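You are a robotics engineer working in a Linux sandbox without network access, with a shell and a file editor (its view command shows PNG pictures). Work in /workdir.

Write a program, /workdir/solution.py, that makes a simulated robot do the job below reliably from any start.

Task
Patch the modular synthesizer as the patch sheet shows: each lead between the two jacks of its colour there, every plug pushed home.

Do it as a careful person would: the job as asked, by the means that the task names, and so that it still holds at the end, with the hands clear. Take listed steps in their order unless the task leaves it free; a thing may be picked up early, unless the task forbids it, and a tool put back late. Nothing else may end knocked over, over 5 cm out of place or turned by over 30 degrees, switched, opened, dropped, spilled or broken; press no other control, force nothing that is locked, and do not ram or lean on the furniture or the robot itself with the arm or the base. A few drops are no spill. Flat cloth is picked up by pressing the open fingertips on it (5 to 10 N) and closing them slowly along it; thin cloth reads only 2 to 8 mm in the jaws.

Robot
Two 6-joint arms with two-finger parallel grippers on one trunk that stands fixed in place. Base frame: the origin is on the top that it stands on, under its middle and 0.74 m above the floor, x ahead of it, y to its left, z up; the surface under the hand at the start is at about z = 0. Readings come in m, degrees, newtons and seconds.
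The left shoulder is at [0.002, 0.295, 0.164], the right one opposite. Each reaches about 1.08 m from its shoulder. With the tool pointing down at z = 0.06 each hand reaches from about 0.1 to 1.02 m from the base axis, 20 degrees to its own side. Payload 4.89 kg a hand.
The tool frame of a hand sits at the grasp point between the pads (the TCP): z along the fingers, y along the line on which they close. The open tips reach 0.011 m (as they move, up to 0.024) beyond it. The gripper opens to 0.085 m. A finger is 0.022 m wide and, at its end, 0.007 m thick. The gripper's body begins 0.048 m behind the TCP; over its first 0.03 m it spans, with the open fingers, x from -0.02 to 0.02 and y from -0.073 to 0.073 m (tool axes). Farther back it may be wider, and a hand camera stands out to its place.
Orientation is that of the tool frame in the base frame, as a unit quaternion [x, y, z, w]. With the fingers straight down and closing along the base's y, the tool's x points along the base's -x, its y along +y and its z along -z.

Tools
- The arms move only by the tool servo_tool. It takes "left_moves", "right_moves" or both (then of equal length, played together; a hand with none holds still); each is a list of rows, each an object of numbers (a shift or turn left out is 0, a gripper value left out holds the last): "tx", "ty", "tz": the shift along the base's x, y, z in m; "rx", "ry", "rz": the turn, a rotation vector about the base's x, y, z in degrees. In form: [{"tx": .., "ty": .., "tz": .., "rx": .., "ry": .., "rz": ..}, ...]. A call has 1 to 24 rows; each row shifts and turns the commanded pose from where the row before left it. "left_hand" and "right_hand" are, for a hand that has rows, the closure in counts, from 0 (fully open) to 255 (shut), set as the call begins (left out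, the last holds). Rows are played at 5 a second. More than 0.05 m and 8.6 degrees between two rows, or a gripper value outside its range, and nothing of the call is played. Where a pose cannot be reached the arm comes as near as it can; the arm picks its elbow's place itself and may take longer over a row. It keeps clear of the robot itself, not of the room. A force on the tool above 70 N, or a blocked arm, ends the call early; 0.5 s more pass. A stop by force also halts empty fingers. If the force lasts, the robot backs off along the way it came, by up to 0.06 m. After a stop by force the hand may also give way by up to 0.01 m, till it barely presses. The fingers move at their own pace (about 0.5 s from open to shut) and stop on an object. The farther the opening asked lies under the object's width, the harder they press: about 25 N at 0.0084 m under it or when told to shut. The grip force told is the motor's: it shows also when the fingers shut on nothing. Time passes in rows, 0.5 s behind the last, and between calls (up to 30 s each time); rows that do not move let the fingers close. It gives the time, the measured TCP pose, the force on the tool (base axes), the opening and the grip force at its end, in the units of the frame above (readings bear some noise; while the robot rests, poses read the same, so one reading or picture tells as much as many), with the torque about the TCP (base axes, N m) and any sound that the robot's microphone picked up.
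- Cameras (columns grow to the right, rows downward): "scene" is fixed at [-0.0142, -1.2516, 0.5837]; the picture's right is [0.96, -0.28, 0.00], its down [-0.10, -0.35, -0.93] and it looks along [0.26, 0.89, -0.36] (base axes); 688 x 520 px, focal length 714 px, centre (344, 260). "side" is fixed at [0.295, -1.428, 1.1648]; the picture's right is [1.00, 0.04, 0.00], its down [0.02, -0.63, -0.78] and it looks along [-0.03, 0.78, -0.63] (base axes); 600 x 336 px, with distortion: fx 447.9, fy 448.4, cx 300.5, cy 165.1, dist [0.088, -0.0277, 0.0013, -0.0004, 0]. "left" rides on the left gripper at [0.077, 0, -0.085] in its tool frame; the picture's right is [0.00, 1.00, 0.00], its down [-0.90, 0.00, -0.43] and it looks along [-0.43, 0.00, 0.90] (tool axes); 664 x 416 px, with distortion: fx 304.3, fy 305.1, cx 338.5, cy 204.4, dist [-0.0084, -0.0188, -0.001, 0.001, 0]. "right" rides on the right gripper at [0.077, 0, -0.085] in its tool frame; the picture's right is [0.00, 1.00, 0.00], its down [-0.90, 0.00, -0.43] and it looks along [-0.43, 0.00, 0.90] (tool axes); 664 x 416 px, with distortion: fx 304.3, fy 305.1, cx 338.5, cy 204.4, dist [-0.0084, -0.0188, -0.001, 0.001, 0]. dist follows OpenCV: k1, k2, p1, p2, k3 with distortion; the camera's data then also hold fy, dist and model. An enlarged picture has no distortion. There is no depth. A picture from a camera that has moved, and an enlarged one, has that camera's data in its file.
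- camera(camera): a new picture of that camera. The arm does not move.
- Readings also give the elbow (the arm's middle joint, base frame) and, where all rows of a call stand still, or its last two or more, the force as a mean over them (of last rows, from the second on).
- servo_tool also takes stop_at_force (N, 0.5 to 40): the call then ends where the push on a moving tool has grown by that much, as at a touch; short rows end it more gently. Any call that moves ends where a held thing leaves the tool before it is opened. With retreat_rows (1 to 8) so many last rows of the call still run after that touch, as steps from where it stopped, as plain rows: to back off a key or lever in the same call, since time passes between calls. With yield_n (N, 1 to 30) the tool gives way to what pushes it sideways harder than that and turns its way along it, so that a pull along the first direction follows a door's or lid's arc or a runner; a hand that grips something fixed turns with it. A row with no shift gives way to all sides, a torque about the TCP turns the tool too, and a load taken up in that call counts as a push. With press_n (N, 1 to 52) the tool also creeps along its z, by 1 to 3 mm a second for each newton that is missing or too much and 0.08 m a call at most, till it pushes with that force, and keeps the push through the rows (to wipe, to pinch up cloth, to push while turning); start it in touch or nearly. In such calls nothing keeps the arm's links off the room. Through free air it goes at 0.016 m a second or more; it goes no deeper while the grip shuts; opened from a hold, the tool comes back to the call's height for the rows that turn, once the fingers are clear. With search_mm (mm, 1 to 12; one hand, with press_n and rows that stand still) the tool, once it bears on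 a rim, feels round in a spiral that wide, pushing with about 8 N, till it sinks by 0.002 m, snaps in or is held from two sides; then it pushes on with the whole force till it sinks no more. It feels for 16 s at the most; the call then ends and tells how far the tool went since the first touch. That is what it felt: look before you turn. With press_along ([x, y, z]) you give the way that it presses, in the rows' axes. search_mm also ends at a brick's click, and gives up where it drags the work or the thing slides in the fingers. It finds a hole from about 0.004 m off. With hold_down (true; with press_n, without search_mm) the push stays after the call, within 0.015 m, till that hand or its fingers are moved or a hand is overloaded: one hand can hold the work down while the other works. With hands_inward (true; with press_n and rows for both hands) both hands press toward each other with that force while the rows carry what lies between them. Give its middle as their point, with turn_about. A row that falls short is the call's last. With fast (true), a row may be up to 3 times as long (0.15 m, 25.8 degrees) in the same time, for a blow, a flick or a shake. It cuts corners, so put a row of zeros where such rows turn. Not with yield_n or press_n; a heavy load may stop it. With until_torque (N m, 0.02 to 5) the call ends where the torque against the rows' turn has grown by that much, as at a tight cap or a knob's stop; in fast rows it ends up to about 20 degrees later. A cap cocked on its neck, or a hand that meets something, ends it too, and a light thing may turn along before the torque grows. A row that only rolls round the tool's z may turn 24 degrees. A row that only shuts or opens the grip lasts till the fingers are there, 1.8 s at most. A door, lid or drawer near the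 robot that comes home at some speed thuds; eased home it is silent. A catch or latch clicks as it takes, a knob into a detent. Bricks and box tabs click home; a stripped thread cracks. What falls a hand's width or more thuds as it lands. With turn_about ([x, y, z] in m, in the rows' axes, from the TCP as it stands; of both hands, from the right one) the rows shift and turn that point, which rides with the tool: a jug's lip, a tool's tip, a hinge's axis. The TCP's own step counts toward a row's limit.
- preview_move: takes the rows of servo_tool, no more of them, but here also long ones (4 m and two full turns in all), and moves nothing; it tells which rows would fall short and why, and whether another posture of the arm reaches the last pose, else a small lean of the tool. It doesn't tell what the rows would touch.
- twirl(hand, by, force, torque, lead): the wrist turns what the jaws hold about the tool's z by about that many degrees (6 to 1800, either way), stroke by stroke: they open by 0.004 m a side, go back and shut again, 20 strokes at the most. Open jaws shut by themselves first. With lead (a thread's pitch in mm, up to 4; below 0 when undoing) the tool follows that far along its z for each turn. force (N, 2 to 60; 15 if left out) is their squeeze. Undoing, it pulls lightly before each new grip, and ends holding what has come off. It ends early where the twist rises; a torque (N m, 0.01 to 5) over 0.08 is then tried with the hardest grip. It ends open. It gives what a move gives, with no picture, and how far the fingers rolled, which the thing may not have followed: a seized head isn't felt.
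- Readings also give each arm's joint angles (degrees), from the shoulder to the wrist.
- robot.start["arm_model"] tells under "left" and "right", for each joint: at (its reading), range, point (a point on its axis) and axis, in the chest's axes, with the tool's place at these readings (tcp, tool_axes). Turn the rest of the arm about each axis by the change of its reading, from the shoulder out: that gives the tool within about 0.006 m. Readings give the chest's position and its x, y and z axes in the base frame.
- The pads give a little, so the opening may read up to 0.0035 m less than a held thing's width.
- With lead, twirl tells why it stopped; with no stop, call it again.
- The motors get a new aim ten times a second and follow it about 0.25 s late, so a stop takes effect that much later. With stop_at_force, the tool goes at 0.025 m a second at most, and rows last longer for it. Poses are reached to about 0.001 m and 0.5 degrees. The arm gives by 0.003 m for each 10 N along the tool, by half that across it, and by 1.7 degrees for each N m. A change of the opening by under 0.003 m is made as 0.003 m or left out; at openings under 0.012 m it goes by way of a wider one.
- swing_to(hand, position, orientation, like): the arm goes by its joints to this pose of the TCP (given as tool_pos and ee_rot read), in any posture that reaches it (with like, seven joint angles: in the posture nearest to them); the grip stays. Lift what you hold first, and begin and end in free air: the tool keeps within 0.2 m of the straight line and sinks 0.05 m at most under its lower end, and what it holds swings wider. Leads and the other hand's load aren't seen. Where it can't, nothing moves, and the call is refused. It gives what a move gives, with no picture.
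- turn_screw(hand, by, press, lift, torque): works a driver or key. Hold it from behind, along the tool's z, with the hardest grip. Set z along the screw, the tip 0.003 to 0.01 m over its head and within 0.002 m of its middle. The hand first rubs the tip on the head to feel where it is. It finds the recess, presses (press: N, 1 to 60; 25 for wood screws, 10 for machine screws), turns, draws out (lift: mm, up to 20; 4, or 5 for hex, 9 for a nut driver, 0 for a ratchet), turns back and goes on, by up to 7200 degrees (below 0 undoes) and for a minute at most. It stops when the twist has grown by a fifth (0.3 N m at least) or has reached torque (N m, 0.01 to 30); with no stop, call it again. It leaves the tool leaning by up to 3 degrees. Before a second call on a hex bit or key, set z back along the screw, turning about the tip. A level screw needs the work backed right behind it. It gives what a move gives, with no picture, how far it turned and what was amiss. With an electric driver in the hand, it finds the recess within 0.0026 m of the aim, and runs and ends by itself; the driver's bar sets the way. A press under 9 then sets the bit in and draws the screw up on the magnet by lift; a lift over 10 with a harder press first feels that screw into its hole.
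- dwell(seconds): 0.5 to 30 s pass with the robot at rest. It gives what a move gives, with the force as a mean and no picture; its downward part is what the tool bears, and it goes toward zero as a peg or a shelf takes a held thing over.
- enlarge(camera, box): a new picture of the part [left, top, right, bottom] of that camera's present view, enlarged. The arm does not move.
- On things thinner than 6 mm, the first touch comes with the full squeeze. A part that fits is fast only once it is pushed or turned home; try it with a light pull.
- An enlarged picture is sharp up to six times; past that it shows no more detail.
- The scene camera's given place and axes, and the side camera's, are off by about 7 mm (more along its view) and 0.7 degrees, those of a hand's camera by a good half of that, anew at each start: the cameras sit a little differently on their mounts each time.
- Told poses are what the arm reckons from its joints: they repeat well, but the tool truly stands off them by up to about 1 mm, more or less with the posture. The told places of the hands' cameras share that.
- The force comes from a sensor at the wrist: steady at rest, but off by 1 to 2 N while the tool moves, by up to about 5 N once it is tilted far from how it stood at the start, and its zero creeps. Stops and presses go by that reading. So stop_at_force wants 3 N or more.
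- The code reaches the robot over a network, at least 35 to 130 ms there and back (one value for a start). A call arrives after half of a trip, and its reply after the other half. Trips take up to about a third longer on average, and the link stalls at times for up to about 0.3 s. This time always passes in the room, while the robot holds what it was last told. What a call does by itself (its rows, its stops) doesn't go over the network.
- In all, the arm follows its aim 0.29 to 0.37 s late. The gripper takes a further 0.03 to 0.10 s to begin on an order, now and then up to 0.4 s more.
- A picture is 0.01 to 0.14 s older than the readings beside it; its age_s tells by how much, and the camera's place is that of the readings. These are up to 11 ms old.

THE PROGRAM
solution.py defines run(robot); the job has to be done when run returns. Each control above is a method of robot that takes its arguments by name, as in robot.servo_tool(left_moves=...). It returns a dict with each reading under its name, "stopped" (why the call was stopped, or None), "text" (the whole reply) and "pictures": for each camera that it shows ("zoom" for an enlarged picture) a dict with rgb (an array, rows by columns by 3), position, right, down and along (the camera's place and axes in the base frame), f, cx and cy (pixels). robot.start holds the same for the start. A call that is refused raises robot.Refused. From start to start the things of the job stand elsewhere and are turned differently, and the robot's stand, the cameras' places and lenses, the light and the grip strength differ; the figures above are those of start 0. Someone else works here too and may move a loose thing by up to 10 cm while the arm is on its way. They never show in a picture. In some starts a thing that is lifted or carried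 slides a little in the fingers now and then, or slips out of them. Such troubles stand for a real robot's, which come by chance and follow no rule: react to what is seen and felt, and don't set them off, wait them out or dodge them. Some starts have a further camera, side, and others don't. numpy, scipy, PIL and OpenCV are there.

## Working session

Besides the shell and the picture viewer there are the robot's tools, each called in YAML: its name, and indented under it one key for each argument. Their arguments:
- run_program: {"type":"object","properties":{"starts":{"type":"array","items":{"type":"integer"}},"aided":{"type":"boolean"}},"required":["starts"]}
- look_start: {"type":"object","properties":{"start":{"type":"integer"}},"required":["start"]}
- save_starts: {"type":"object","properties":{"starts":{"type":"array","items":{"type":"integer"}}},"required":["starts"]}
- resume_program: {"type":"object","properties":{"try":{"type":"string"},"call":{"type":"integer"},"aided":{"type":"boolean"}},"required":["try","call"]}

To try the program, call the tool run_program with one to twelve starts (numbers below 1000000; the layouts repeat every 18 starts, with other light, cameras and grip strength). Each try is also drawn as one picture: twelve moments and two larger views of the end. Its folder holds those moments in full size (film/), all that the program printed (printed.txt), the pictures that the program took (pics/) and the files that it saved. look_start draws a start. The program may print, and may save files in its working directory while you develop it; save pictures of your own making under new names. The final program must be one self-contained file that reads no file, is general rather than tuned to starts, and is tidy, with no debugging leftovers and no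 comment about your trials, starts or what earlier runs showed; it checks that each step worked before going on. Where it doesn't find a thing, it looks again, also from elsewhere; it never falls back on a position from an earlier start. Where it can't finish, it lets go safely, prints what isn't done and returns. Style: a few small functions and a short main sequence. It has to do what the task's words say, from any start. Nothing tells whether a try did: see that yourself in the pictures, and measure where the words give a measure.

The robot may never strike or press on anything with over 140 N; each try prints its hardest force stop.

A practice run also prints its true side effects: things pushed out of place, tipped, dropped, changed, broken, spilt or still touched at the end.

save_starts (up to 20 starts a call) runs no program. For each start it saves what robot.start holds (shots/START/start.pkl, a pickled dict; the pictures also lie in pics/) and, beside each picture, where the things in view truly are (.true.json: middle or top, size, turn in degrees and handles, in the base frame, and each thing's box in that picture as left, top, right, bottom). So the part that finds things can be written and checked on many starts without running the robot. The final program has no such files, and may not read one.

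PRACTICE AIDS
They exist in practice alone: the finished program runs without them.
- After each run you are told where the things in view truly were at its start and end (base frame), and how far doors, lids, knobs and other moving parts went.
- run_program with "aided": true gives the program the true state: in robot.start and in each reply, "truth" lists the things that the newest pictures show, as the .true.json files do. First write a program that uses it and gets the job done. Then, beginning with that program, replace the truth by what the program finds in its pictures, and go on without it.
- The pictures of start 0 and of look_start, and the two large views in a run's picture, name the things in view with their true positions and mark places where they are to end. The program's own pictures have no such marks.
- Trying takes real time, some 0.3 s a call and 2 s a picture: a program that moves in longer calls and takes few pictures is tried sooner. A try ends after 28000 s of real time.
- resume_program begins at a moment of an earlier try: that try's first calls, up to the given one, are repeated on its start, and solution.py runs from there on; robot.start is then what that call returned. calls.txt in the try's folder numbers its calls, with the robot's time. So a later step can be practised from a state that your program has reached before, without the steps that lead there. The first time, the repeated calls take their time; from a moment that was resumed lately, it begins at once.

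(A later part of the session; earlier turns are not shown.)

```bash
cd /workdir; cat src/40_arm.py src/50_survey.py
```

```text
# ---------------------------------------------------------------- an arm

def counts(opening):
    return int(round(np.clip(253 - opening * 2850, 0, 255))) if opening > 0 else 255


def arm_rods(side, joints, opening):
    """An arm with its hand as rods."""
    (place, axes), rods = forward(side, joints)
    hand = hand_balls(opening)
    centres = place + hand[:, :3] @ axes.T
    fingers = [*(place - 0.02 * axes[:, 2]), *(place + 0.02 * axes[:, 2]), opening / 2 + 0.014]
    return np.vstack([rods, np.column_stack([centres, centres, hand[:, 3]]), fingers])


def play(rows, **options):
    """One call with rows for one arm or both; returns why it was stopped, or None."""
    for arm, moves in rows.items():
        options[arm.name + "_moves"] = [dict(zip(("tx", "ty", "tz", "rx", "ry", "rz"), map(float, row)))
                                        for row in moves]
    try:
        reply = arm.robot.servo_tool(**options)
    except arm.robot.Refused as refusal:
        raise Trouble(f"a move was refused ({refusal})")
    for each in (arm, arm.other):
        each.read(reply)
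    return reply["stopped"]


def glide(paths, pace=1.0, **options):
    """Takes each arm through its poses, all together and with a soft start and stop."""
    paths = {arm: [arm.pose, *poses] for arm, poses in paths.items()}
    legs = np.max([[length(np.divide(span(a, b), (0.048, 8.4))) for a, b in zip(poses, poses[1:])]
                   for poses in paths.values()], 0)
    marks = np.r_[0, np.cumsum(legs * 1.6 / pace + 1e-6)]
    calls = int(marks[-1] / 23) + 1
    for call in range(calls):
        eased = (1 - np.cos(np.linspace(0, np.pi, int(marks[-1] / calls) + 3))) / 2
        stages = np.interp((call + eased) / calls * marks[-1], marks, np.arange(len(marks))).clip(0, len(legs) - 1e-9)
        rows = {}
        for arm, poses in paths.items():
            way = [part_way(poses[int(stage)], poses[int(stage) + 1], stage % 1) for stage in stages]
            rows[arm] = [change(a, b) for a, b in zip(way, way[1:])]
        stopped = play(rows, **options)
        if stopped:
            raise Trouble(f"a move was stopped ({stopped})")
    for arm, poses in paths.items():
        distance, degrees = span(arm.pose, poses[-1])
        if distance > 0.01 or degrees > 3:
            raise Trouble(f"the {arm.name} arm fell short")


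class Arm:
    """One arm with its hand and camera; held is the pose in the hand of a plug that is fit to be set in."""

    def __init__(self, robot, side, room):
        self.robot, self.side, self.room = robot, side, room
        self.name = "left" if side > 0 else "right"
        self.mount, self.white = np.zeros(6), np.zeros(2)
        self.other = self.held = None
        self.gripping = False
        self.read(robot.start)

    def read(self, reply):
        self.pose = (np.array(reply[self.name + "_tool_pos"]),
                     Rotation.from_quat(reply[self.name + "_ee_rot"]).as_matrix())
        self.joints = np.delete(reply[self.name + "_joint angles"], 2)
        self.opening = reply[self.name + "_grip_width"]
        self.force = np.array(reply[self.name + "_ft_force"])
        self.told = reply["text"]
        self.rods = arm_rods(self.side, self.joints, round(self.opening, 2))

    @property
    def holds(self):
        return self.gripping and self.opening > 0.002

    # --- what is free

    def gap(self, joints, opening, travelling=False, but=None, other=None):
        """The least room, beyond the margins, between the arm in this posture and anything else."""
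        room = self.room
        (place, axes), rods = forward(self.side, joints)
        tips = place + finger_points(opening) @ axes.T
        hand = hand_balls(opening)
        hand = np.column_stack([place + hand[:, :3] @ axes.T, hand[:, 3]])
        links = link_balls(rods[3:]) + (0, 0, 0, 0.012)
        balls = np.vstack([hand, links])
        solids = room.hard + (room.soft if travelling else [])
        fixed = np.vstack([room.rods, room.plug_rods(but)])
        robot = np.vstack([self.other.rods if other is None else other, room.MAST, rods[:2]])
        return min(solid_gap(tips, 0, solids), solid_gap(balls[:, :3], balls[:, 3], solids + room.clutter),
                   rod_gaps(tips, fixed).min(), rod_gaps(tips[::7], robot).min() - 0.02,
                   (rod_gaps(hand[:, :3], fixed).min(1) - hand[:, 3]).min(),
                   (rod_gaps(balls[:, :3], robot).min(1) - balls[:, 3]).min() - 0.015,
                   (rod_gaps(hand[:, :3], rods[2:5]).min(1) - hand[:, 3]).min() - 0.01,
                   (rod_gaps(links[:, :3], rods[2:3]).min(1) - links[:, 3]).reshape(7, -1)[:, 3:].min())

    def posture(self, pose, opening, travelling=False, **which):
        """The joints for a pose that is in reach and free, or None."""
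        joints = inverse(self.side, pose)
        margin = 0.008 if travelling else 0.0
        return joints if joints is not None and self.gap(joints, opening, travelling, **which) > margin else None

    def can_follow(self, poses, opening, **which):
        """Whether the arm gets from each of the poses to the next in a straight line."""
        last = inverse(self.side, poses[0])
        for start, end in zip(poses, poses[1:]):
            for share in np.linspace(0, 1, int(length(np.divide(span(start, end), (0.012, 6)))) + 2)[1:]:
                joints = self.posture(part_way(start, end, share), opening, **which)
                if joints is None or last is None or np.abs(joints - last).max() > 40:
                    return False
                last = joints
        return True

    def route(self, goal, opening):
        """Postures that lead through free air to the goal, or None."""
        def steps(a, b):
            return np.linspace(a, b, int(np.abs(b - a).max() / 3) + 2)[1:]

        def free(a, b):
            least = min(0.005, self.gap(a, opening, True) - 0.003)
            return all(self.gap(joints, opening, True) > least for joints in steps(a, b))

        def raised(joints, by):
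            higher = inverse(self.side, shifted(forward(self.side, joints)[0], by * UP))
            return joints if higher is None else higher

        start = self.joints
        random = np.random.default_rng(0)
        ways = [[]] + [[raised(start, by), raised(goal, by)] for by in (0.05, 0.12, 0.2)]
        ways += [[raised(start, 0.05), via, raised(goal, 0.05)] for via in
                 np.clip(random.normal((start + goal + PARKED) / 3, 22, (80, 6)), *JOINT_RANGE.T)]
        for way in ways:
            legs = list(zip([start] + way, way + [goal]))
            if all(free(a, b) for a, b in legs):
                return [joints for a, b in legs for joints in steps(a, b)]
        return None

    # --- moving

    def go(self, *poses, pace=0.5):
        for pose in poses:
            glide({self: [pose]}, pace)

    def creep(self, pose, force):
        """Goes slowly toward a pose; returns whether that force stopped it."""
        count = min(int(span(self.pose, pose)[0] / 0.0012) + 1, 24)
        return bool(play({self: [change(self.pose, pose) / count] * count}, stop_at_force=force))

    def open(self, opening):
        self.gripping, self.held = False, None
        play({self: np.zeros((2, 6))}, **{self.name + "_hand": counts(opening)})

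    def shut(self):
        self.open(0.0)
        self.gripping = True

    def travel(self, goal, opening=0.0):
        """Goes by the joints through free air to a posture; an empty hand gets that opening there."""
        if goal is None:
            raise Trouble(f"the {self.name} arm has no free posture")
        if np.abs(goal - self.joints).max() > 0.5:
            way = self.route(goal, round(self.opening, 2))
            if way is None:
                raise Trouble(f"the {self.name} arm finds no free way")
            glide({self: [forward(self.side, joints)[0] for joints in way]}, 0.7 if self.holds else 1.0)
        if not self.holds and abs(self.opening - opening) > 0.004:
            self.open(opening)

    def park(self):
        self.travel(PARKED)

    # --- looking

    def viewpoint(self, eye, target, heading=None):
        """The nearest free posture that sets the camera at eye with the target clear of the fingers."""
        postures = []
        for towards in [heading] if heading is not None else np.radians(np.arange(0, 360, 30)):
            axes = frame(target - eye, level(towards + np.pi / 2)) @ frame(SIGHT, Y).T
            postures.append(self.posture((eye - axes @ EYE, axes), 0.0, travelling=True))
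        postures = [joints for joints in postures if joints is not None]
        return min(postures, key=lambda joints: np.abs(joints - self.joints).max(), default=None)

    def view(self, around=None):
        """A new picture, enlarged on the given points if there are any."""
        if around is None:
            return View(self.robot.camera(camera=self.name)["pictures"][self.name], self.mount, self.white)
        place, axes = self.pose
        whole = self.robot.start["pictures"][self.name]
        size = np.array(whole["rgb"].shape[1::-1])
        along = axes @ unit([-0.43, 0, 0.9026])
        here = View({**whole, "position": place + axes @ EYE, "right": axes[:, 1],
                     "down": cross(along, axes[:, 1]), "along": along}, self.mount, self.white)
        pixels = here.project(np.reshape(around, (-1, 3))).clip(0, size)
        half = size * np.clip((np.ptp(pixels, axis=0) / size).max(), 1 / 6, 1) / 2
        middle = np.clip((pixels.min(0) + pixels.max(0)) / 2, half, size - half)
        box = [int(round(edge)) for edge in np.r_[middle - half, middle + half]]
        return View(self.robot.enlarge(camera=self.name, box=box)["pictures"]["zoom"], self.mount, self.white)

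    def look(self, eye, target, around=None, heading=None):
        """A picture of the target from eye, with the other arm parked; None if the camera cannot get there."""
        self.other.park()
        joints = self.viewpoint(np.asarray(eye, float), np.asarray(target, float), heading)
        if joints is None:
            return None
        self.travel(joints)
        return self.view(around)


# ---------------------------------------------------------------- the survey

def outline(plane, half):
    return plane.at(np.array([(-1, -1), (1, -1), (1, 1), (-1, 1)]) * half)


def wake(robot):
    """The two arms, raised and drawn back."""
    room = Room()
    arms = [Arm(robot, side, room) for side in (1, -1)]
    arms[0].other, arms[1].other = arms[::-1]
    for arm in arms:
        place, axes = arm.pose
        above = np.r_[place[:2], max(place[2], 0.42)]
        arm.go((above, axes), (np.r_[min(place[0], 0.42), above[1:]], axes), pace=1.0)
    return arms, room


def locate_panel(arms):
    for arm, (x, y) in itertools.product(arms, ((0.3, 0.0), (0.3, 0.12), (0.3, -0.12), (0.38, 0.0))):
        view = arm.look((x, y, 0.48), (x, y, 0), heading=0.0)
        score, panel = find_panel(view) if view else (0, None)
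        if score > 0.6:
            return panel
    raise Trouble("the synthesizer is not in sight")


def sheet_sightings(arms, panel):
    """The sheet's plane and the arm that sees it, from one place after another."""
    heading = heading_of(panel)
    wide = sheet_plane(panel.at((0, 0.23)) + (SHEET_HEIGHT - PANEL_HEIGHT) * UP, heading)
    for arm, u in itertools.product(arms, (0.0, -0.1, 0.1)):
        view = arm.look(panel.at((u, -0.06)) + 0.35 * UP, wide.middle, outline(wide, (0.28, 0.12)), heading)
        score, sheet = find_sheet(view, panel) if view else (0, None)
        if score > 0.6:
            yield sheet, arm
    raise Trouble("the patch sheet cannot be read")


def calibrate(arms, room):
    """Looks at the jacks from several sides, and so finds the panel and the cameras' mounts exactly."""
    panel, sightings = room.panel, []
    target = panel.at((0, -0.022))
    for arm in arms:
        hues = []
        for u, v, high, heading in ((0, 0, 0.2, 0), (0.03, -0.03, 0.23, 75), (0.12, -0.08, 0.2, 35),
                                    (0, -0.13, 0.14, 0), (-0.17, -0.16, 0.135, -50), (-0.12, -0.08, 0.2, -35),
                                    (-0.03, -0.03, 0.23, -75), (0.06, 0, 0.28, 40), (-0.06, 0, 0.28, -40),
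                                    (0, -0.05, 0.3, 0)):
            view = len(hues) < 6 and arm.look(panel.at((u * arm.side, v)) + high * UP, target,
                                              outline(panel.moved(target), (0.15, 0.035)),
                                              heading_of(panel) + np.radians(heading * arm.side))
            if view:
                seen = match_panel(view, [panel], 0.33, 0.15, 0.001)[1]
                rings = find_rings(view, seen)
                if len(rings[0]) >= 8:
                    sightings.append((arm.side, view, rings))
                    hues.append(print_hue(view, seen))
        if len(hues) < 3:
            raise Trouble(f"the {arm.name} camera does not see the jacks")
        arm.white = np.median(hues, 0)
    room.panel, mounts = adjust(panel, sightings)
    for arm in arms:
        arm.mount = mounts[arm.side]


def survey(arms, room):
    """Finds the panel and the sheet; returns each lead's colour with its left and right jack."""
    room.panel = locate_panel(arms)
    room.build()
    room.sheet, _ = next(sheet_sightings(arms, room.panel))
    room.build()
    calibrate(arms, room)
    for room.sheet, arm in sheet_sightings(arms[::-1], room.panel):
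        room.build()
        view = arm.view(outline(room.sheet, (0.165, 0.08)))
        patch = read_sheet(view, match_panel(view, [room.sheet], 0.33, 0.15, 0.001)[1])
        if patch:
            return {colour: sorted(jacks, key=lambda jack: JACKS[jack, 0]) for colour, jacks in patch.items()}
```

```bash
cd /workdir; cat src/60_work.py; cat src/dev.py; cat x/e6.py
```

```text
# ---------------------------------------------------------------- a lead from the desk

def desk_views(arms, room):
    """Pictures of one part of the desk after another, each with its arm and the places that it shows."""
    yield from list(room.desk_views)
    room.desk_views.clear()
    parts = [(0.17, 0.24), (0.44, 0.28), (0.17, -0.22), (0.44, -0.26), (0.2, 0.0), (0.3, 0.5), (0.3, -0.45)]
    for x_off, (x, u) in itertools.product((0.0, 0.07), parts):
        target = np.array([x + x_off, room.panel.middle[1] - u, RADIUS])
        places = lattice(target - (0.17, 0.22, 0), target + (0.17, 0.22, 0), 0.0015)
        for arm in sorted(arms, key=lambda arm: -arm.side * target[1]):
            view = arm.look((0.6 * target[0] + 0.12, target[1], 0.42), target, corners(places), 0.0)
            if view:
                room.desk_views.append((view, arm, places[~room.hides(view.eye, places)]))
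                yield room.desk_views[-1]
                break


def rough_places(arms, room, colour):
    """Places that look like a plug of this colour, each with the arm that saw it."""
    for view, arm, places in desk_views(arms, room):
        for plug in find_plugs([view], colour, places, pointing([0], 10), 0.0002, 0.5)[:3]:
            yield plug.face - BARREL / 2 * plug.axis, arm


def lying_plugs(arm, colour, near):
    """The plugs of this colour around a place, seen from three sides; the freest first."""
    places = lattice((*(near[:2] - 0.06), 0.0055), (*(near[:2] + 0.06), 0.095), 0.0025)
    views = []
    for heading in np.radians([180, 60, -60, 120, -120, 0, 150, -150]):
        view = len(views) < 3 and arm.look(near + 0.08 * level(heading) + 0.27 * UP, near,
                                           corners(places[places[:, 2] < 0.04]))
        views += [view] if view else []
    plugs = find_plugs(views, colour, places, pointing([-45, -30, -15, 0, 15, 30, 45], 12)) if len(views) > 1 else []
    return sorted(plugs, key=lambda plug: round(min(clutter(view, plug) for view in views) / 0.04))


def from_above(plug, lean, way):
    """The pose that takes a lying plug across its barrel, with the fingertips just above what it lies on."""
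    closing = unit(cross(plug.axis, UP))
    axes = frame(turn(closing, lean) @ cross(plug.axis, closing), way * closing)
    lowest = max((np.array([-PAD_HALF, 0, PAD_TIP]), np.array([PAD_HALF, 0, PAD_TIP])),
                 key=lambda corner: -(axes @ corner)[2]) if lean else PAD_TIP * UP
    return plug.face - 0.015 * plug.axis - (0.0035 + 0.00004 * abs(lean)) * UP - axes @ lowest, axes


def plan_pick(arms, plugs):
    """An arm, a plug, a grasp and an opening that will do, if possible with the cord away from the camera."""
    for way, lean, plug, opening in itertools.product((1, -1), (0, 15, -15, 30, -30), plugs, (0.024, 0.018)):
        grasp = from_above(plug, lean, way)
        for arm in sorted(arms, key=lambda arm: -arm.side * plug.face[1]):
            if arm.can_follow([drawn_back(grasp, 0.09), grasp, shifted(grasp, 0.2 * UP)], opening,
                              other=arm_rods(-arm.side, PARKED, 0.0)):
                return arm, plug, grasp, opening
    return None


def pick_up(arms, room, colour):
    """Finds the lead and lifts it by one of its plugs."""
    for near, looker in rough_places(arms, room, colour):
        plan = plan_pick(arms, lying_plugs(looker, colour, near))
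        if plan:
            break
    else:
        raise Trouble(f"no {colour} plug is seen where it can be taken")
    arm, plug, grasp, opening = plan
    arm.other.park()
    arm.travel(inverse(arm.side, drawn_back(grasp, 0.09)), opening)
    arm.go(drawn_back(grasp, 0.04))
    middle = plug.face - BARREL / 2 * plug.axis
    places = lattice(middle - (0.012, 0.012, 0), middle + (0.012, 0.012, 0), 0.001)
    again = find_plugs([arm.view(corners(places) * 2.5 - 1.5 * middle)], colour, places, plug.axis[None],
                       np.array([0.003, 0.003, 0.0001]))
    if not again or length(again[0].face - plug.face) > 0.006:
        raise Trouble(f"the {colour} plug no longer lies where it did")
    arm.go(drawn_back(grasp, 0.014))
    arm.creep(grasp, 7)
    arm.shut()
    if not 0.006 < arm.opening < 0.0135:
        arm.open(opening)
        raise Trouble(f"the {colour} plug was not caught")
    lift(arm, 0.45)


def lift(arm, height):
    """Goes straight up, as near to that height as the arm can."""
    for rise in np.arange(height - arm.pose[0][2], 0.005, -0.02):
        if arm.can_follow([shifted(arm.pose, min(rise, 0.04) * UP), shifted(arm.pose, rise * UP)], 0.012):
            return arm.go(shifted(arm.pose, rise * UP), pace=0.7)


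# ---------------------------------------------------------------- from hand to hand

HIGH, HANG, LOW = 0.44, 0.225, 0.14


def outward(arm, degrees=50):
    """The heading toward the arm's own side, that many degrees round from straight ahead."""
    return np.radians(degrees) * arm.side


def station(room, height):
    """Where leads are handed over: between the arms, in front of the synthesizer."""
    return np.array([np.clip(room.panel.middle[0] - 0.1, 0.2, 0.25), 0.0, height])


def station_pose(arm, height, aside):
    return holding(arm.held or BY_BARREL, station(arm.room, height) + aside * arm.side * Y, outward(arm))


def check_hold(arm, colour):
    """Sees how the plug sits between the fingers; returns whether it can be set in as it is."""
    held, arm.held = arm.held, None
    if held and 0.009 < arm.opening < 0.013:
        plug = in_room(arm.pose, held)
        slide = slide_of(arm.view([plug.face + 0.018 * plug.axis, plug.face - 0.03 * plug.axis]), colour, plug)
        if slide is not None and -0.003 < (held.face - BY_BARREL.face) @ SLANT + slide < 0.007:
            arm.held = Plug(held.face + slide * held.axis, held.axis)
    return arm.held is not None


def hanging_plug(arm, colour, near, reach, distance, turns):
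    """The plug that hangs within reach of a place, seen from that distance and those sides; or None."""
    places = lattice(near - reach, near + reach + (0, 0, 0.02), 0.003)
    opening, views = min(2 * reach, 0.08), []
    for degrees in turns:
        heading = outward(arm, degrees)
        joints = arm.posture(holding(BY_BARREL, near + distance * level(heading), heading), opening)
        if joints is not None and len(views) < 2:
            arm.travel(joints, opening)
            views.append(arm.view([near - (reach + 0.005) * UP, near + (reach + 0.035) * UP]))
    plugs = find_plugs(views, colour, places, pointing([-90, -80, -68, -55], 12)) if len(views) == 2 else []
    return plugs[0] if plugs else None


def take_hanging(arm, colour):
    """Takes the plug that hangs from the other hand."""
    for rise in (0.0, -0.05, 0.06, 0.0):
        near = station(arm.room, HIGH - HANG + rise) - 0.01 * X
        plug = hanging_plug(arm, colour, near, 0.09, 0.13, (30, 65, 45, 80, 15))
        plug = plug and hanging_plug(arm, colour, plug.face, 0.02, 0.05, (72, 30, 60, 15))
        if plug:
            break
    else:
        raise Trouble(f"the {colour} plug is not seen hanging")
    grasp = holding(BY_BARREL, plug.face, outward(arm), plug.axis)
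    way = [shifted(grasp, 0.04 * level(outward(arm))), grasp]
    if not arm.can_follow([arm.pose] + way, 0.04):
        raise Trouble(f"the hanging {colour} plug is out of reach")
    arm.go(*way, pace=0.4)
    taken = in_hand(arm.pose, plug)
    arm.shut()
    arm.held = Plug(taken.face * (1, 0, 1), unit(taken.axis * (1, 0, 1)))
    if not check_hold(arm, colour):
        arm.open(0.04)
        arm.go(way[0])
        raise Trouble(f"the hanging {colour} plug was not caught well")


def both_free(paths):
    """Whether the two arms can go through their poses together."""
    legs = {arm: list(zip([arm.pose] + poses, poses)) for arm, poses in paths.items()}
    for leg, share in itertools.product(range(min(map(len, legs.values()))), np.linspace(1, 0.1, 10)):
        joints = {arm: inverse(arm.side, part_way(*legs[arm][leg], share)) for arm in paths}
        if any(posture is None for posture in joints.values()) or any(
                arm.gap(joints[arm], 0.012, other=arm_rods(-arm.side, joints[arm.other], 0.012)) < 0 for arm in paths):
            return False
    return True


def move_both(paths):
    if not both_free(paths):
        raise Trouble("the two arms have no free way")
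    glide(paths, 0.6)


def pass_on(giver):
    """Lets the plug in this hand hang from the other hand."""
    keeper = giver.other
    move_both({keeper: [station_pose(keeper, HIGH - HANG / 2, 0.06), station_pose(keeper, HIGH, 0.04)],
               giver: [station_pose(giver, HIGH - HANG / 2, 0.06), station_pose(giver, HIGH - 0.2, 0.04)]})
    giver.open(0.04)
    giver.go(shifted(giver.pose, 0.12 * level(outward(giver))))


def share_lead(holder, colour):
    """Passes the lead from hand to hand until each has one of its plugs pin down."""
    holder.travel(holder.posture(station_pose(holder, HIGH, 0.04), 0.012))
    for _ in range(3):
        take_hanging(holder.other, colour)
        if check_hold(holder, colour):
            return
        pass_on(holder)
        holder = holder.other
    raise Trouble(f"the {colour} plugs do not stay put in the hands")


# ---------------------------------------------------------------- into the jacks

HOVER, BEHIND = 0.065, 0.007


def has_room(arm, jack, heading, held, **which):
    """Whether the hand can set a plug into this jack from that heading, push it home and leave."""
    place = arm.room.jack(jack)
    hover, set_in = (holding(held, place + rise * UP, heading) for rise in (HOVER, 0.003))
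    behind = holding(held, place - BEHIND * level(heading) + PIN * UP, heading)
    over, home = (holding(BY_SHOULDER, place + rise * UP, heading) for rise in (0.007, 0.0))
    return (arm.can_follow([hover, behind, set_in], 0.011, but=jack, **which)
            and arm.can_follow([set_in, over, home, drawn_back(home, 0.06)], 0.018, but=jack, **which))


def headings(arm, jack, held, **which):
    """The headings that leave the hand room at this jack, the best first."""
    tried = (outward(arm, degrees) for degrees in (135, 150, 120, 165, 105, 180, 90, 195, 75, 210, 60, 225, 45))
    return (heading for heading in tried if has_room(arm, jack, heading, held, **which))


def plan_approach(first, jack):
    """Paths that take one hand over its jack, and the other along to where it can wait."""
    second, place = first.other, first.room.jack(jack)
    for heading in headings(first, jack, first.held, other=arm_rods(second.side, PARKED, 0.0)):
        for degrees, aside, ahead in itertools.product((75, 50, 100, 125, 30), (0.12, 0.16, 0.08), (0.08, 0.11, 0.05)):
            wait = holding(second.held, np.r_[place[:2], LOW] - ahead * X + aside * second.side * Y,
                           outward(second, degrees))
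            paths = {first: [station_pose(first, LOW + 0.04, 0.07), holding(first.held, place + HOVER * UP, heading)],
                     second: [station_pose(second, LOW + 0.04, 0.07), wait]}
            if both_free(paths) and has_room(first, jack, heading, first.held,
                                             other=arm_rods(second.side, inverse(second.side, wait), 0.012)):
                return paths
    raise Trouble(f"the hands have no room at jack {jack}")


def plan_jack(arm, jack):
    for heading in headings(arm, jack, arm.held):
        if arm.can_follow([arm.pose, holding(arm.held, arm.room.jack(jack) + HOVER * UP, heading)], 0.011):
            return heading
    raise Trouble(f"the {arm.name} hand has no room at jack {jack}")


def take_aim(arm, jack, heading, colour):
    """Stands the pin on the panel just behind the jack and looks; returns the pose that has it on the hole."""
    place = arm.room.jack(jack)
    behind = holding(arm.held, place - BEHIND * level(heading) + PIN * UP, heading)
    arm.go(shifted(behind, 0.004 * UP), pace=0.3)
    if not arm.creep(shifted(behind, -0.006 * UP), 3):
        raise Trouble(f"the {colour} plug does not meet the panel")
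    view = arm.view([place + 0.014 * level(heading), place + 0.02 * UP])
    plug = in_room(arm.pose, arm.held)
    slide = slide_of(view, colour, plug) or 0.0
    tip = view.on_level(pin_tip(view, Plug(plug.face + slide * plug.axis, plug.axis)), place[2])
    hole = find_hole(view, place)
    return shifted(arm.pose, (place if hole is None else hole) - tip)


def sink(arm, top):
    """Pushes the pin down for as long as it goes in; returns how far the tool is below that height."""
    for _ in range(4):
        arm.creep(shifted(arm.pose, (top - 0.011 - arm.pose[0][2]) * UP), 8)
        depth = top - arm.pose[0][2]
        if not 0.0014 < depth < 0.0075:
            break
    return depth


def set_in(arm, jack, colour):
    """Sets the held plug into a jack; returns the jack's place as the hand has it, and the hand's heading."""
    place, heading = arm.room.jack(jack), plan_jack(arm, jack)
    arm.go(holding(arm.held, place + HOVER * UP, heading))
    if not check_hold(arm, colour):
        raise Trouble(f"the {colour} plug has slid in the {arm.name} hand")
    aim = take_aim(arm, jack, heading, colour)
    toward, aside = level(heading), level(heading + np.pi / 2)
    for along, across in ((0, 0), (1.3, 0), (-1.3, 0), (0, 1), (0, -1), (2.6, 0), (-2.6, 0)):
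        over = shifted(aim, (along * toward + across * aside + 2 * UP) / 1000)
        arm.go(shifted(arm.pose, (over[0] - arm.pose[0])[2] * UP), over, pace=0.2)
        if sink(arm, aim[0][2]) > 0.005:
            return place + aside * ((in_room(arm.pose, arm.held).face - place) @ aside), heading
    raise Trouble(f"the {colour} plug does not find jack {jack}")


def rise_in(view, room, jack):
    """How far the plug in a jack is seen to stand above the panel, or None if it is not seen."""
    colour, plug = room.plugged[jack], Plug(room.jack(jack), -UP)
    slide = slide_of(view, colour, plug)
    return None if slide is None else -slide


def push_home(arm, jack, place, heading):
    """Pushes the plug that stands between the fingers home by its shoulder, and leaves it."""
    home = holding(BY_SHOULDER, place, heading)
    arm.open(0.018)
    for rise in (0.0075, 0.0105):
        over = shifted(home, rise * UP)
        arm.go(shifted(arm.pose, (over[0] - arm.pose[0])[2] * UP), over, pace=0.2)
        arm.shut()
        pressed = 0.004 < arm.opening < 0.0095 and arm.creep(shifted(home, -0.016 * UP), 26)
        done = pressed and abs(arm.pose[0][2] - home[0][2]) < 0.0025
        arm.open(0.018)
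        if done:
            break
    arm.go(drawn_back(arm.pose, 0.06), pace=0.3)
    rise_in(arm.view([place - 0.02 * UP, place + 0.05 * UP]), arm.room, jack)
    lift(arm, 0.25)
    arm.park()
    if not done:
        raise Trouble(f"the plug in jack {jack} did not go home")


def patch_lead(arms, room, colour, jacks):
    if not any(arm.holds for arm in arms):
        pick_up(arms, room, colour)
    share_lead(next(arm for arm in arms if arm.holds), colour)
    turns = sorted(zip(arms, jacks), key=lambda pair: pair[1])
    glide(plan_approach(*turns[0]), 0.6)
    for arm, jack in turns:
        place, heading = set_in(arm, jack, colour)
        room.plugged[jack] = colour
        push_home(arm, jack, place, heading)


# ================= dev only
import pickle, time, inspect
np.set_printoptions(precision=4, suppress=True, linewidth=200)
LOG = []
STATE = {}
LAST = {}
PRECLOSE = False
class Spy:
    def __init__(self, robot):
        self._r = robot; self.n = 0; self.Refused = robot.Refused; self.start = robot.start
    def __getattr__(self, name):
        f = getattr(self._r, name)
        def call(**kw):
            self.n += 1
            r = f(**kw)
            LAST['truth'] = r.get('truth'); LAST['n'] = self.n; LAST['t'] = r.get('time_s', LAST.get('t'))
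            extra = [l for l in r['text'].splitlines() if l.startswith('heard') or 'went since' in l]
            if r.get('stopped') and 'stop_at_force' not in kw or extra: say('  call', name, [k for k in kw if not k.endswith('moves')], (r.get('stopped') or '')[:110], extra)
            return r
        return call
TRACE = open('trace.txt', 'w')
def say(*a):
    line = ' '.join([f"[{LAST.get('n')} t{LAST.get('t')} p{len(LOG)}]", *map(str, a)]).replace('np.float64', '').replace('np.int64', '').replace('array', '')
    TRACE.write(line + '\n'); TRACE.flush()
    if 'TROUBLE' in line: print(line)
def _wrap():
    plain = Arm.view
    def view(self, around=None):
        v = plain(self, around)
        tag = '/'.join([f.function for f in inspect.stack(0)[1:5] if f.function not in ('look', 'wrapped', '<lambda>')][:2])
        ok, jpg = cv2.imencode('.png', v.rgb)
        LOG.append(dict(tag=tag, cam=self.name, pic={k: x for k, x in v.picture.items() if k != 'rgb'}, png=jpg, mount=self.mount.copy(), white=self.white.copy(),
                        tool=self.pose, opening=self.opening, truth=LAST.get('truth'), n=LAST.get('n'), t=LAST.get('t')))
        v.index = len(LOG) - 1
        return v
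    Arm.view = view
    fp = find_plugs
    def find(views, colour, places, directions, *a, **k):
        r = fp(views, colour, places, directions, *a, **k)
        masks = [v.mask(colour, places.mean(0)) for v in views]
        sc = [float(likeness(views, masks, p.face[None], p.axis[None])[0]) for p in r]
        STATE.setdefault('finds', []).append(dict(views=[v.index for v in views], colour=colour, low=places.min(0), high=places.max(0), places=places if len(places) < 2000 else None, directions=directions, a=a, k=k, plugs=[tuple(p) for p in r], caller=inspect.stack(0)[1].function))
        out = []
        for p, s in zip(r, sc):
            tr = [t['centre'] for t in (LOG[views[-1].index]['truth'] or []) if t['name'] == colour + ' plug']
            c = p.face - 0.0105 * p.axis
            err = min((np.array(t) - c for t in tr), key=length) * 1000 if tr else None
            out.append(f"{s:.2f} {p.face} {np.round(p.axis, 2)}" + (f" err {np.round(err, 1)}" if tr else ''))
        say(' find', inspect.stack(0)[1].function, colour, out)
        return r
    globals()['find_plugs'] = find
    def trace(name, after=None):
        f = globals()[name]
        def wrapped(*a, **k):
            try:
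                r = f(*a, **k)
            except Trouble as e:
                say(name, 'TROUBLE', e); raise
            say(name, *(after(r, *a) if after else ()))
            return r
        globals()[name] = wrapped
    def hold(r, arm, c):
        h = arm.held
        tr = [np.array(t['centre']) for t in (LOG[-1]['truth'] or []) if t['name'] == c + ' plug']
        tr = [np.round((in_hand(arm.pose, Plug(t, UP)).face - (h or BY_BARREL).face + 0.0105 * SLANT) @ frame(SLANT, Y) * 1000, 1) for t in tr if length(t - arm.pose[0]) < 0.06]
        return 'true-held(n,y,a)', tr, arm.name, r, round(arm.opening, 4), h and (np.round((h.face - BY_BARREL.face) * 1000, 1), round(np.degrees(np.arctan2(h.axis[0], h.axis[2])), 1), round(np.degrees(h.axis[1]), 1))
    trace('check_hold', hold)
    trace('plan_pick', lambda r, *a: (r and (r[0].name, r[1].face, np.round(r[2][1].T @ r[1].axis, 2), r[3]),))
    trace('pick_up'); trace('share_lead'); trace('plan_jack', lambda r, *a: (round(np.degrees(r)),))
    trace('set_in', lambda r, arm, jack, c: (arm.name, jack, np.round((in_room(arm.pose, arm.held).face - arm.room.jack(jack)) * 1000, 1)))
    trace('rise_in', lambda r, v, room, jack: (jack, r and round(r * 1000, 1), [t['centre'] for t in (LAST['truth'] or []) if t['name'] == room.plugged[jack] + ' plug']))
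    sh = Arm.shut
    def shut(self):
        if PRECLOSE and inspect.stack(0)[1].function == 'take_hanging':
            p = in_room(self.pose, BY_BARREL)
            self.view([p.face + 0.018 * p.axis, p.face - 0.03 * p.axis]); LOG[-1]['tag'] = 'preclose'
        sh(self)
    Arm.shut = shut
    trace('find_hole', lambda r, v, p: (r is not None and np.round((r - p) * 1000, 1),))
    trace('pin_tip', lambda r, v, p: (np.round((r - p.face - PIN * p.axis) * 1000, 1),))
    trace('take_aim', lambda r, arm, jack, h, c: (np.round(np.array([level(h), level(h + np.pi / 2), UP]) @ (in_room(r, arm.held).face - arm.room.jack(jack) - PIN * UP) * 1000, 1),))
    trace('sink', lambda r, *a: (round(r * 1000, 1),))
    trace('push_home'); trace('survey', lambda r, arms, room: (r, room.panel.middle, room.sheet.middle))
    cr = Arm.creep
    def creep(self, pose, force):
        r = cr(self, pose, force)
        if inspect.stack(0)[1].function in ('push_home', 'pick_up'): say(' creep', self.name, r, 'rest mm', np.round((self.pose[0] - pose[0]) * 1000, 1), 'F', self.force, 'w', self.opening)
        return r
    Arm.creep = creep
_wrap()
def plane_dict(p):
    return None if p is None else (p.middle, p.right, p.up)
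def dump(room=None):
    if room is not None: STATE.update(panel=plane_dict(room.panel), sheet=plane_dict(room.sheet))
    pickle.dump(dict(log=LOG, **STATE), open('log.pkl', 'wb'))
def run(robot):
    t=time.process_time()
    arms,room=wake(Spy(robot))
    try:
        patch=survey(arms,room)
        for colour in sorted(patch,key=lambda c:-JACKS[patch[c][0],0]):
            patch_lead(arms,room,colour,patch[colour])
    except Trouble as e:
        say('TROUBLE',e)
    finally:
        dump(room); print('cpu',time.process_time()-t)
```

```bash
cd /workdir; cat x/state.py x/cord.py x/e7.py x/show.py x/pics.py tmp/ed.py; ls runs; ls runs/022_start5 runs/022_start5/pics | head -60
```

```text
"""state.py RUN : prints code for restore(robot) -> arms, room, patch with that run's calibration"""
import sys,pickle,numpy as np
D=pickle.load(open('/workdir/runs/'+sys.argv[1]+'/log.pkl','rb'))
if 'state' in D: S=D['state']
else:
    S={}
    for e in D['log']: S[e['cam']]=(e['mount'].tolist(),e['white'].tolist())
print(f'''
PATCH={{'red':[0,12],'yellow':[1,16],'orange':[6,19],'purple':[15,7],'blue':[2,14],'green':[4,18]}}
def restore(robot):
    robot=Spy(robot); room=Room()
    first=robot.dwell(seconds=0.5); pics={{n:robot.camera(camera=n)['pictures'][n] for n in ('left','right')}}
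    robot.start={{**first,'pictures':pics}}
    arms=[Arm(robot,s,room) for s in (1,-1)]
    arms[0].other,arms[1].other=arms[::-1]
    room.panel=Plane(*map(np.array,{[a.tolist() for a in D['panel']]})); room.sheet=Plane(*map(np.array,{[a.tolist() for a in D['sheet']]})); room.build()
    S={S}
    for a in arms:
        a.mount,a.white=map(np.array,S[a.name]); a.gripping=0.002<a.opening<0.0125
    return arms,room
''')
def cord_shape(arm,colour,views=None):
    c=station(arm.room,0.36)
    views=[]
    for d in (25,85,40,70):
        j=arm.viewpoint(c+0.33*level(outward(arm,d))+0.12*UP,c,outward(arm,d)-np.pi)
        if j is not None and len(views)<2:
            arm.travel(j,0.08); views.append(arm.view())
    P=lattice(c-(0.12,0.14,0.22),c+(0.12,0.14,0.2),0.003)
    m=np.min([v.sample(P,np.float32(np.linalg.norm(v.hue-HUES[colour],axis=2)<0.3)) for v in views],0)
    Q=P[m>0.5]; out=[]
    for z in np.arange(0.17,0.55,0.03):
        q=Q[np.abs(Q[:,2]-z)<0.004]
        if len(q): out.append(f"{z:.2f}:{np.round((np.median(q,0)-c)[:2]*1000).astype(int)}")
    say('CORD',*out)
def snap(robot,room,tag,cams=('scene','side'),half=0.2):
    for cam in cams:
        try: pic=robot.camera(camera=cam)['pictures'][cam] if cam not in STATE else STATE[cam]
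        except Exception: continue
        STATE[cam]={k:x for k,x in pic.items()}
        v=View(pic,np.zeros(6),np.zeros(2)); c=room.panel.at((0.04,-0.03))+0.1*UP
        px=v.project(c); r=half*v.scale(c); h,w=v.rgb.shape[:2]
        box=[int(x) for x in (max(px[0]-r,0),max(px[1]-r*0.75,0),min(px[0]+r,w),min(px[1]+r*0.75,h))]
        z=robot.enlarge(camera=cam,box=box)['pictures']['zoom']
        LOG.append(dict(tag=tag,cam=cam,pic={k:x for k,x in z.items() if k!='rgb'},png=cv2.imencode('.png',cv2.resize(z['rgb'],(664,498))[41:457])[1],truth=None))
def run(robot):
    arms,room=restore(robot); L,R=arms; R.held=BY_BARREL; room.plugged[6]='orange'
    try:
        snap(robot,room,'back'); R.view(); L.view()
        lift(L,0.25)
        snap(robot,room,'lifted'); R.view(); L.view()
    except Trouble as e: say('TROUBLE',e)
    finally: dump(room)
"""show.py RUN COLS SCALE [idx-expr]; RUN = 'last' or folder (or its name under runs/)"""
import pickle,sys,cv2,glob,os
import numpy as np
sys.path.insert(0,'/workdir/tmp')
from mont import mont
def load(d):
    if d=='last': d=sorted(glob.glob('/workdir/runs/*'))[-1]
    if not os.path.exists(d): d='/workdir/runs/'+d
    D=pickle.load(open(d+'/log.pkl','rb'))
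    for e in D['log']:
        e['pic']['rgb']=cv2.imdecode(e['png'],cv2.IMREAD_COLOR)
    return D
if __name__=='__main__':
    L=load(sys.argv[1])['log']
    idx=range(len(L)) if len(sys.argv)<5 else eval(sys.argv[4])
    ims=[]
    for i in [k for k in idx if k<len(L)]:
        im=L[i]['pic']['rgb'][...,::-1].copy()
        if L[i]["pic"]["down"][2]>0.3: im=im[::-1,::-1]
        im=im.copy(); cv2.putText(im,f"{i} {L[i]['tag'][:34]}",(5,22),0,0.8,(0,255,255),2); ims.append(im)
    print(len(L))
    mont(ims,int(sys.argv[2]),'/workdir/tmp/a.png',float(sys.argv[3]))
"""pics.py COLS SCALE RUN:i,j,... RUN:i ... (negative indices allowed; f3 = film frame, F = last film frame)"""
import sys,glob; sys.path[:0]=['/workdir/tmp','/workdir/x']
import cv2
from show import load
from mont import mont
ims=[]
for spec in sys.argv[3:]:
    run,idx=spec.split(':'); L=None
    for i in idx.split(','):
        if i[0]=='f':
            im=cv2.imread(sorted(glob.glob(f'/workdir/runs/{run}/film/*'))[int(i[1:])]); im=cv2.resize(im[40:471],(664,416)); tag=i
        else:
            L=L or load(run)['log']; e=L[int(i)]; im=e['pic']['rgb'][...,::-1]
            if e['pic']['down'][2]>0.3: im=im[::-1,::-1]
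            tag=f"{int(i)%len(L)} {e['tag'][:22]}"
        im=im.copy(); cv2.putText(im,f"{run[-8:].split('t')[-1]}: {tag}",(5,22),0,0.8,(0,255,255),2); ims.append(im)
mont(ims,int(sys.argv[1]),'/workdir/tmp/a.png',float(sys.argv[2]))
def sub(p,a,b,n=1):
    p='/workdir/src/'+p if '/' not in p else p
    s=open(p).read(); assert s.count(a)>=1,(p,a); open(p,'w').write(s.replace(a,b) if n==0 else s.replace(a,b,n))
002_start0
003_start0
004_start0
005_start0
006_start0
007_start0
008_start0
008_start14
009_start19
009_start20
009_start21
009_start22
009_start23
009_start24
009_start25
009_start26
010_start0
011_start0
012_start0
013_start0
014_start0
015_start0
015_start2
016_start0
017_start0
018_start0
018_start2
019_start2
020_start0
020_start10
020_start14
020_start2
020_start5
020_start9
021_start10
022_start5
runs/022_start5:
calls.txt
film
film.png
log.pkl
pics
printed.txt
solution.py
trace.txt

runs/022_start5/pics:
149_zoom.json
149_zoom.png
151_left.json
151_left.png
152_right.json
152_right.png
153_scene.json
153_scene.png
154_zoom.json
154_zoom.png
155_side.json
155_side.png
156_zoom.json
156_zoom.png
157_right.json
157_right.png
158_left.json
158_left.png
160_zoom.json
160_zoom.png
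161_zoom.json
161_zoom.png
162_right.json
162_right.png
163_left.json
163_left.png
```

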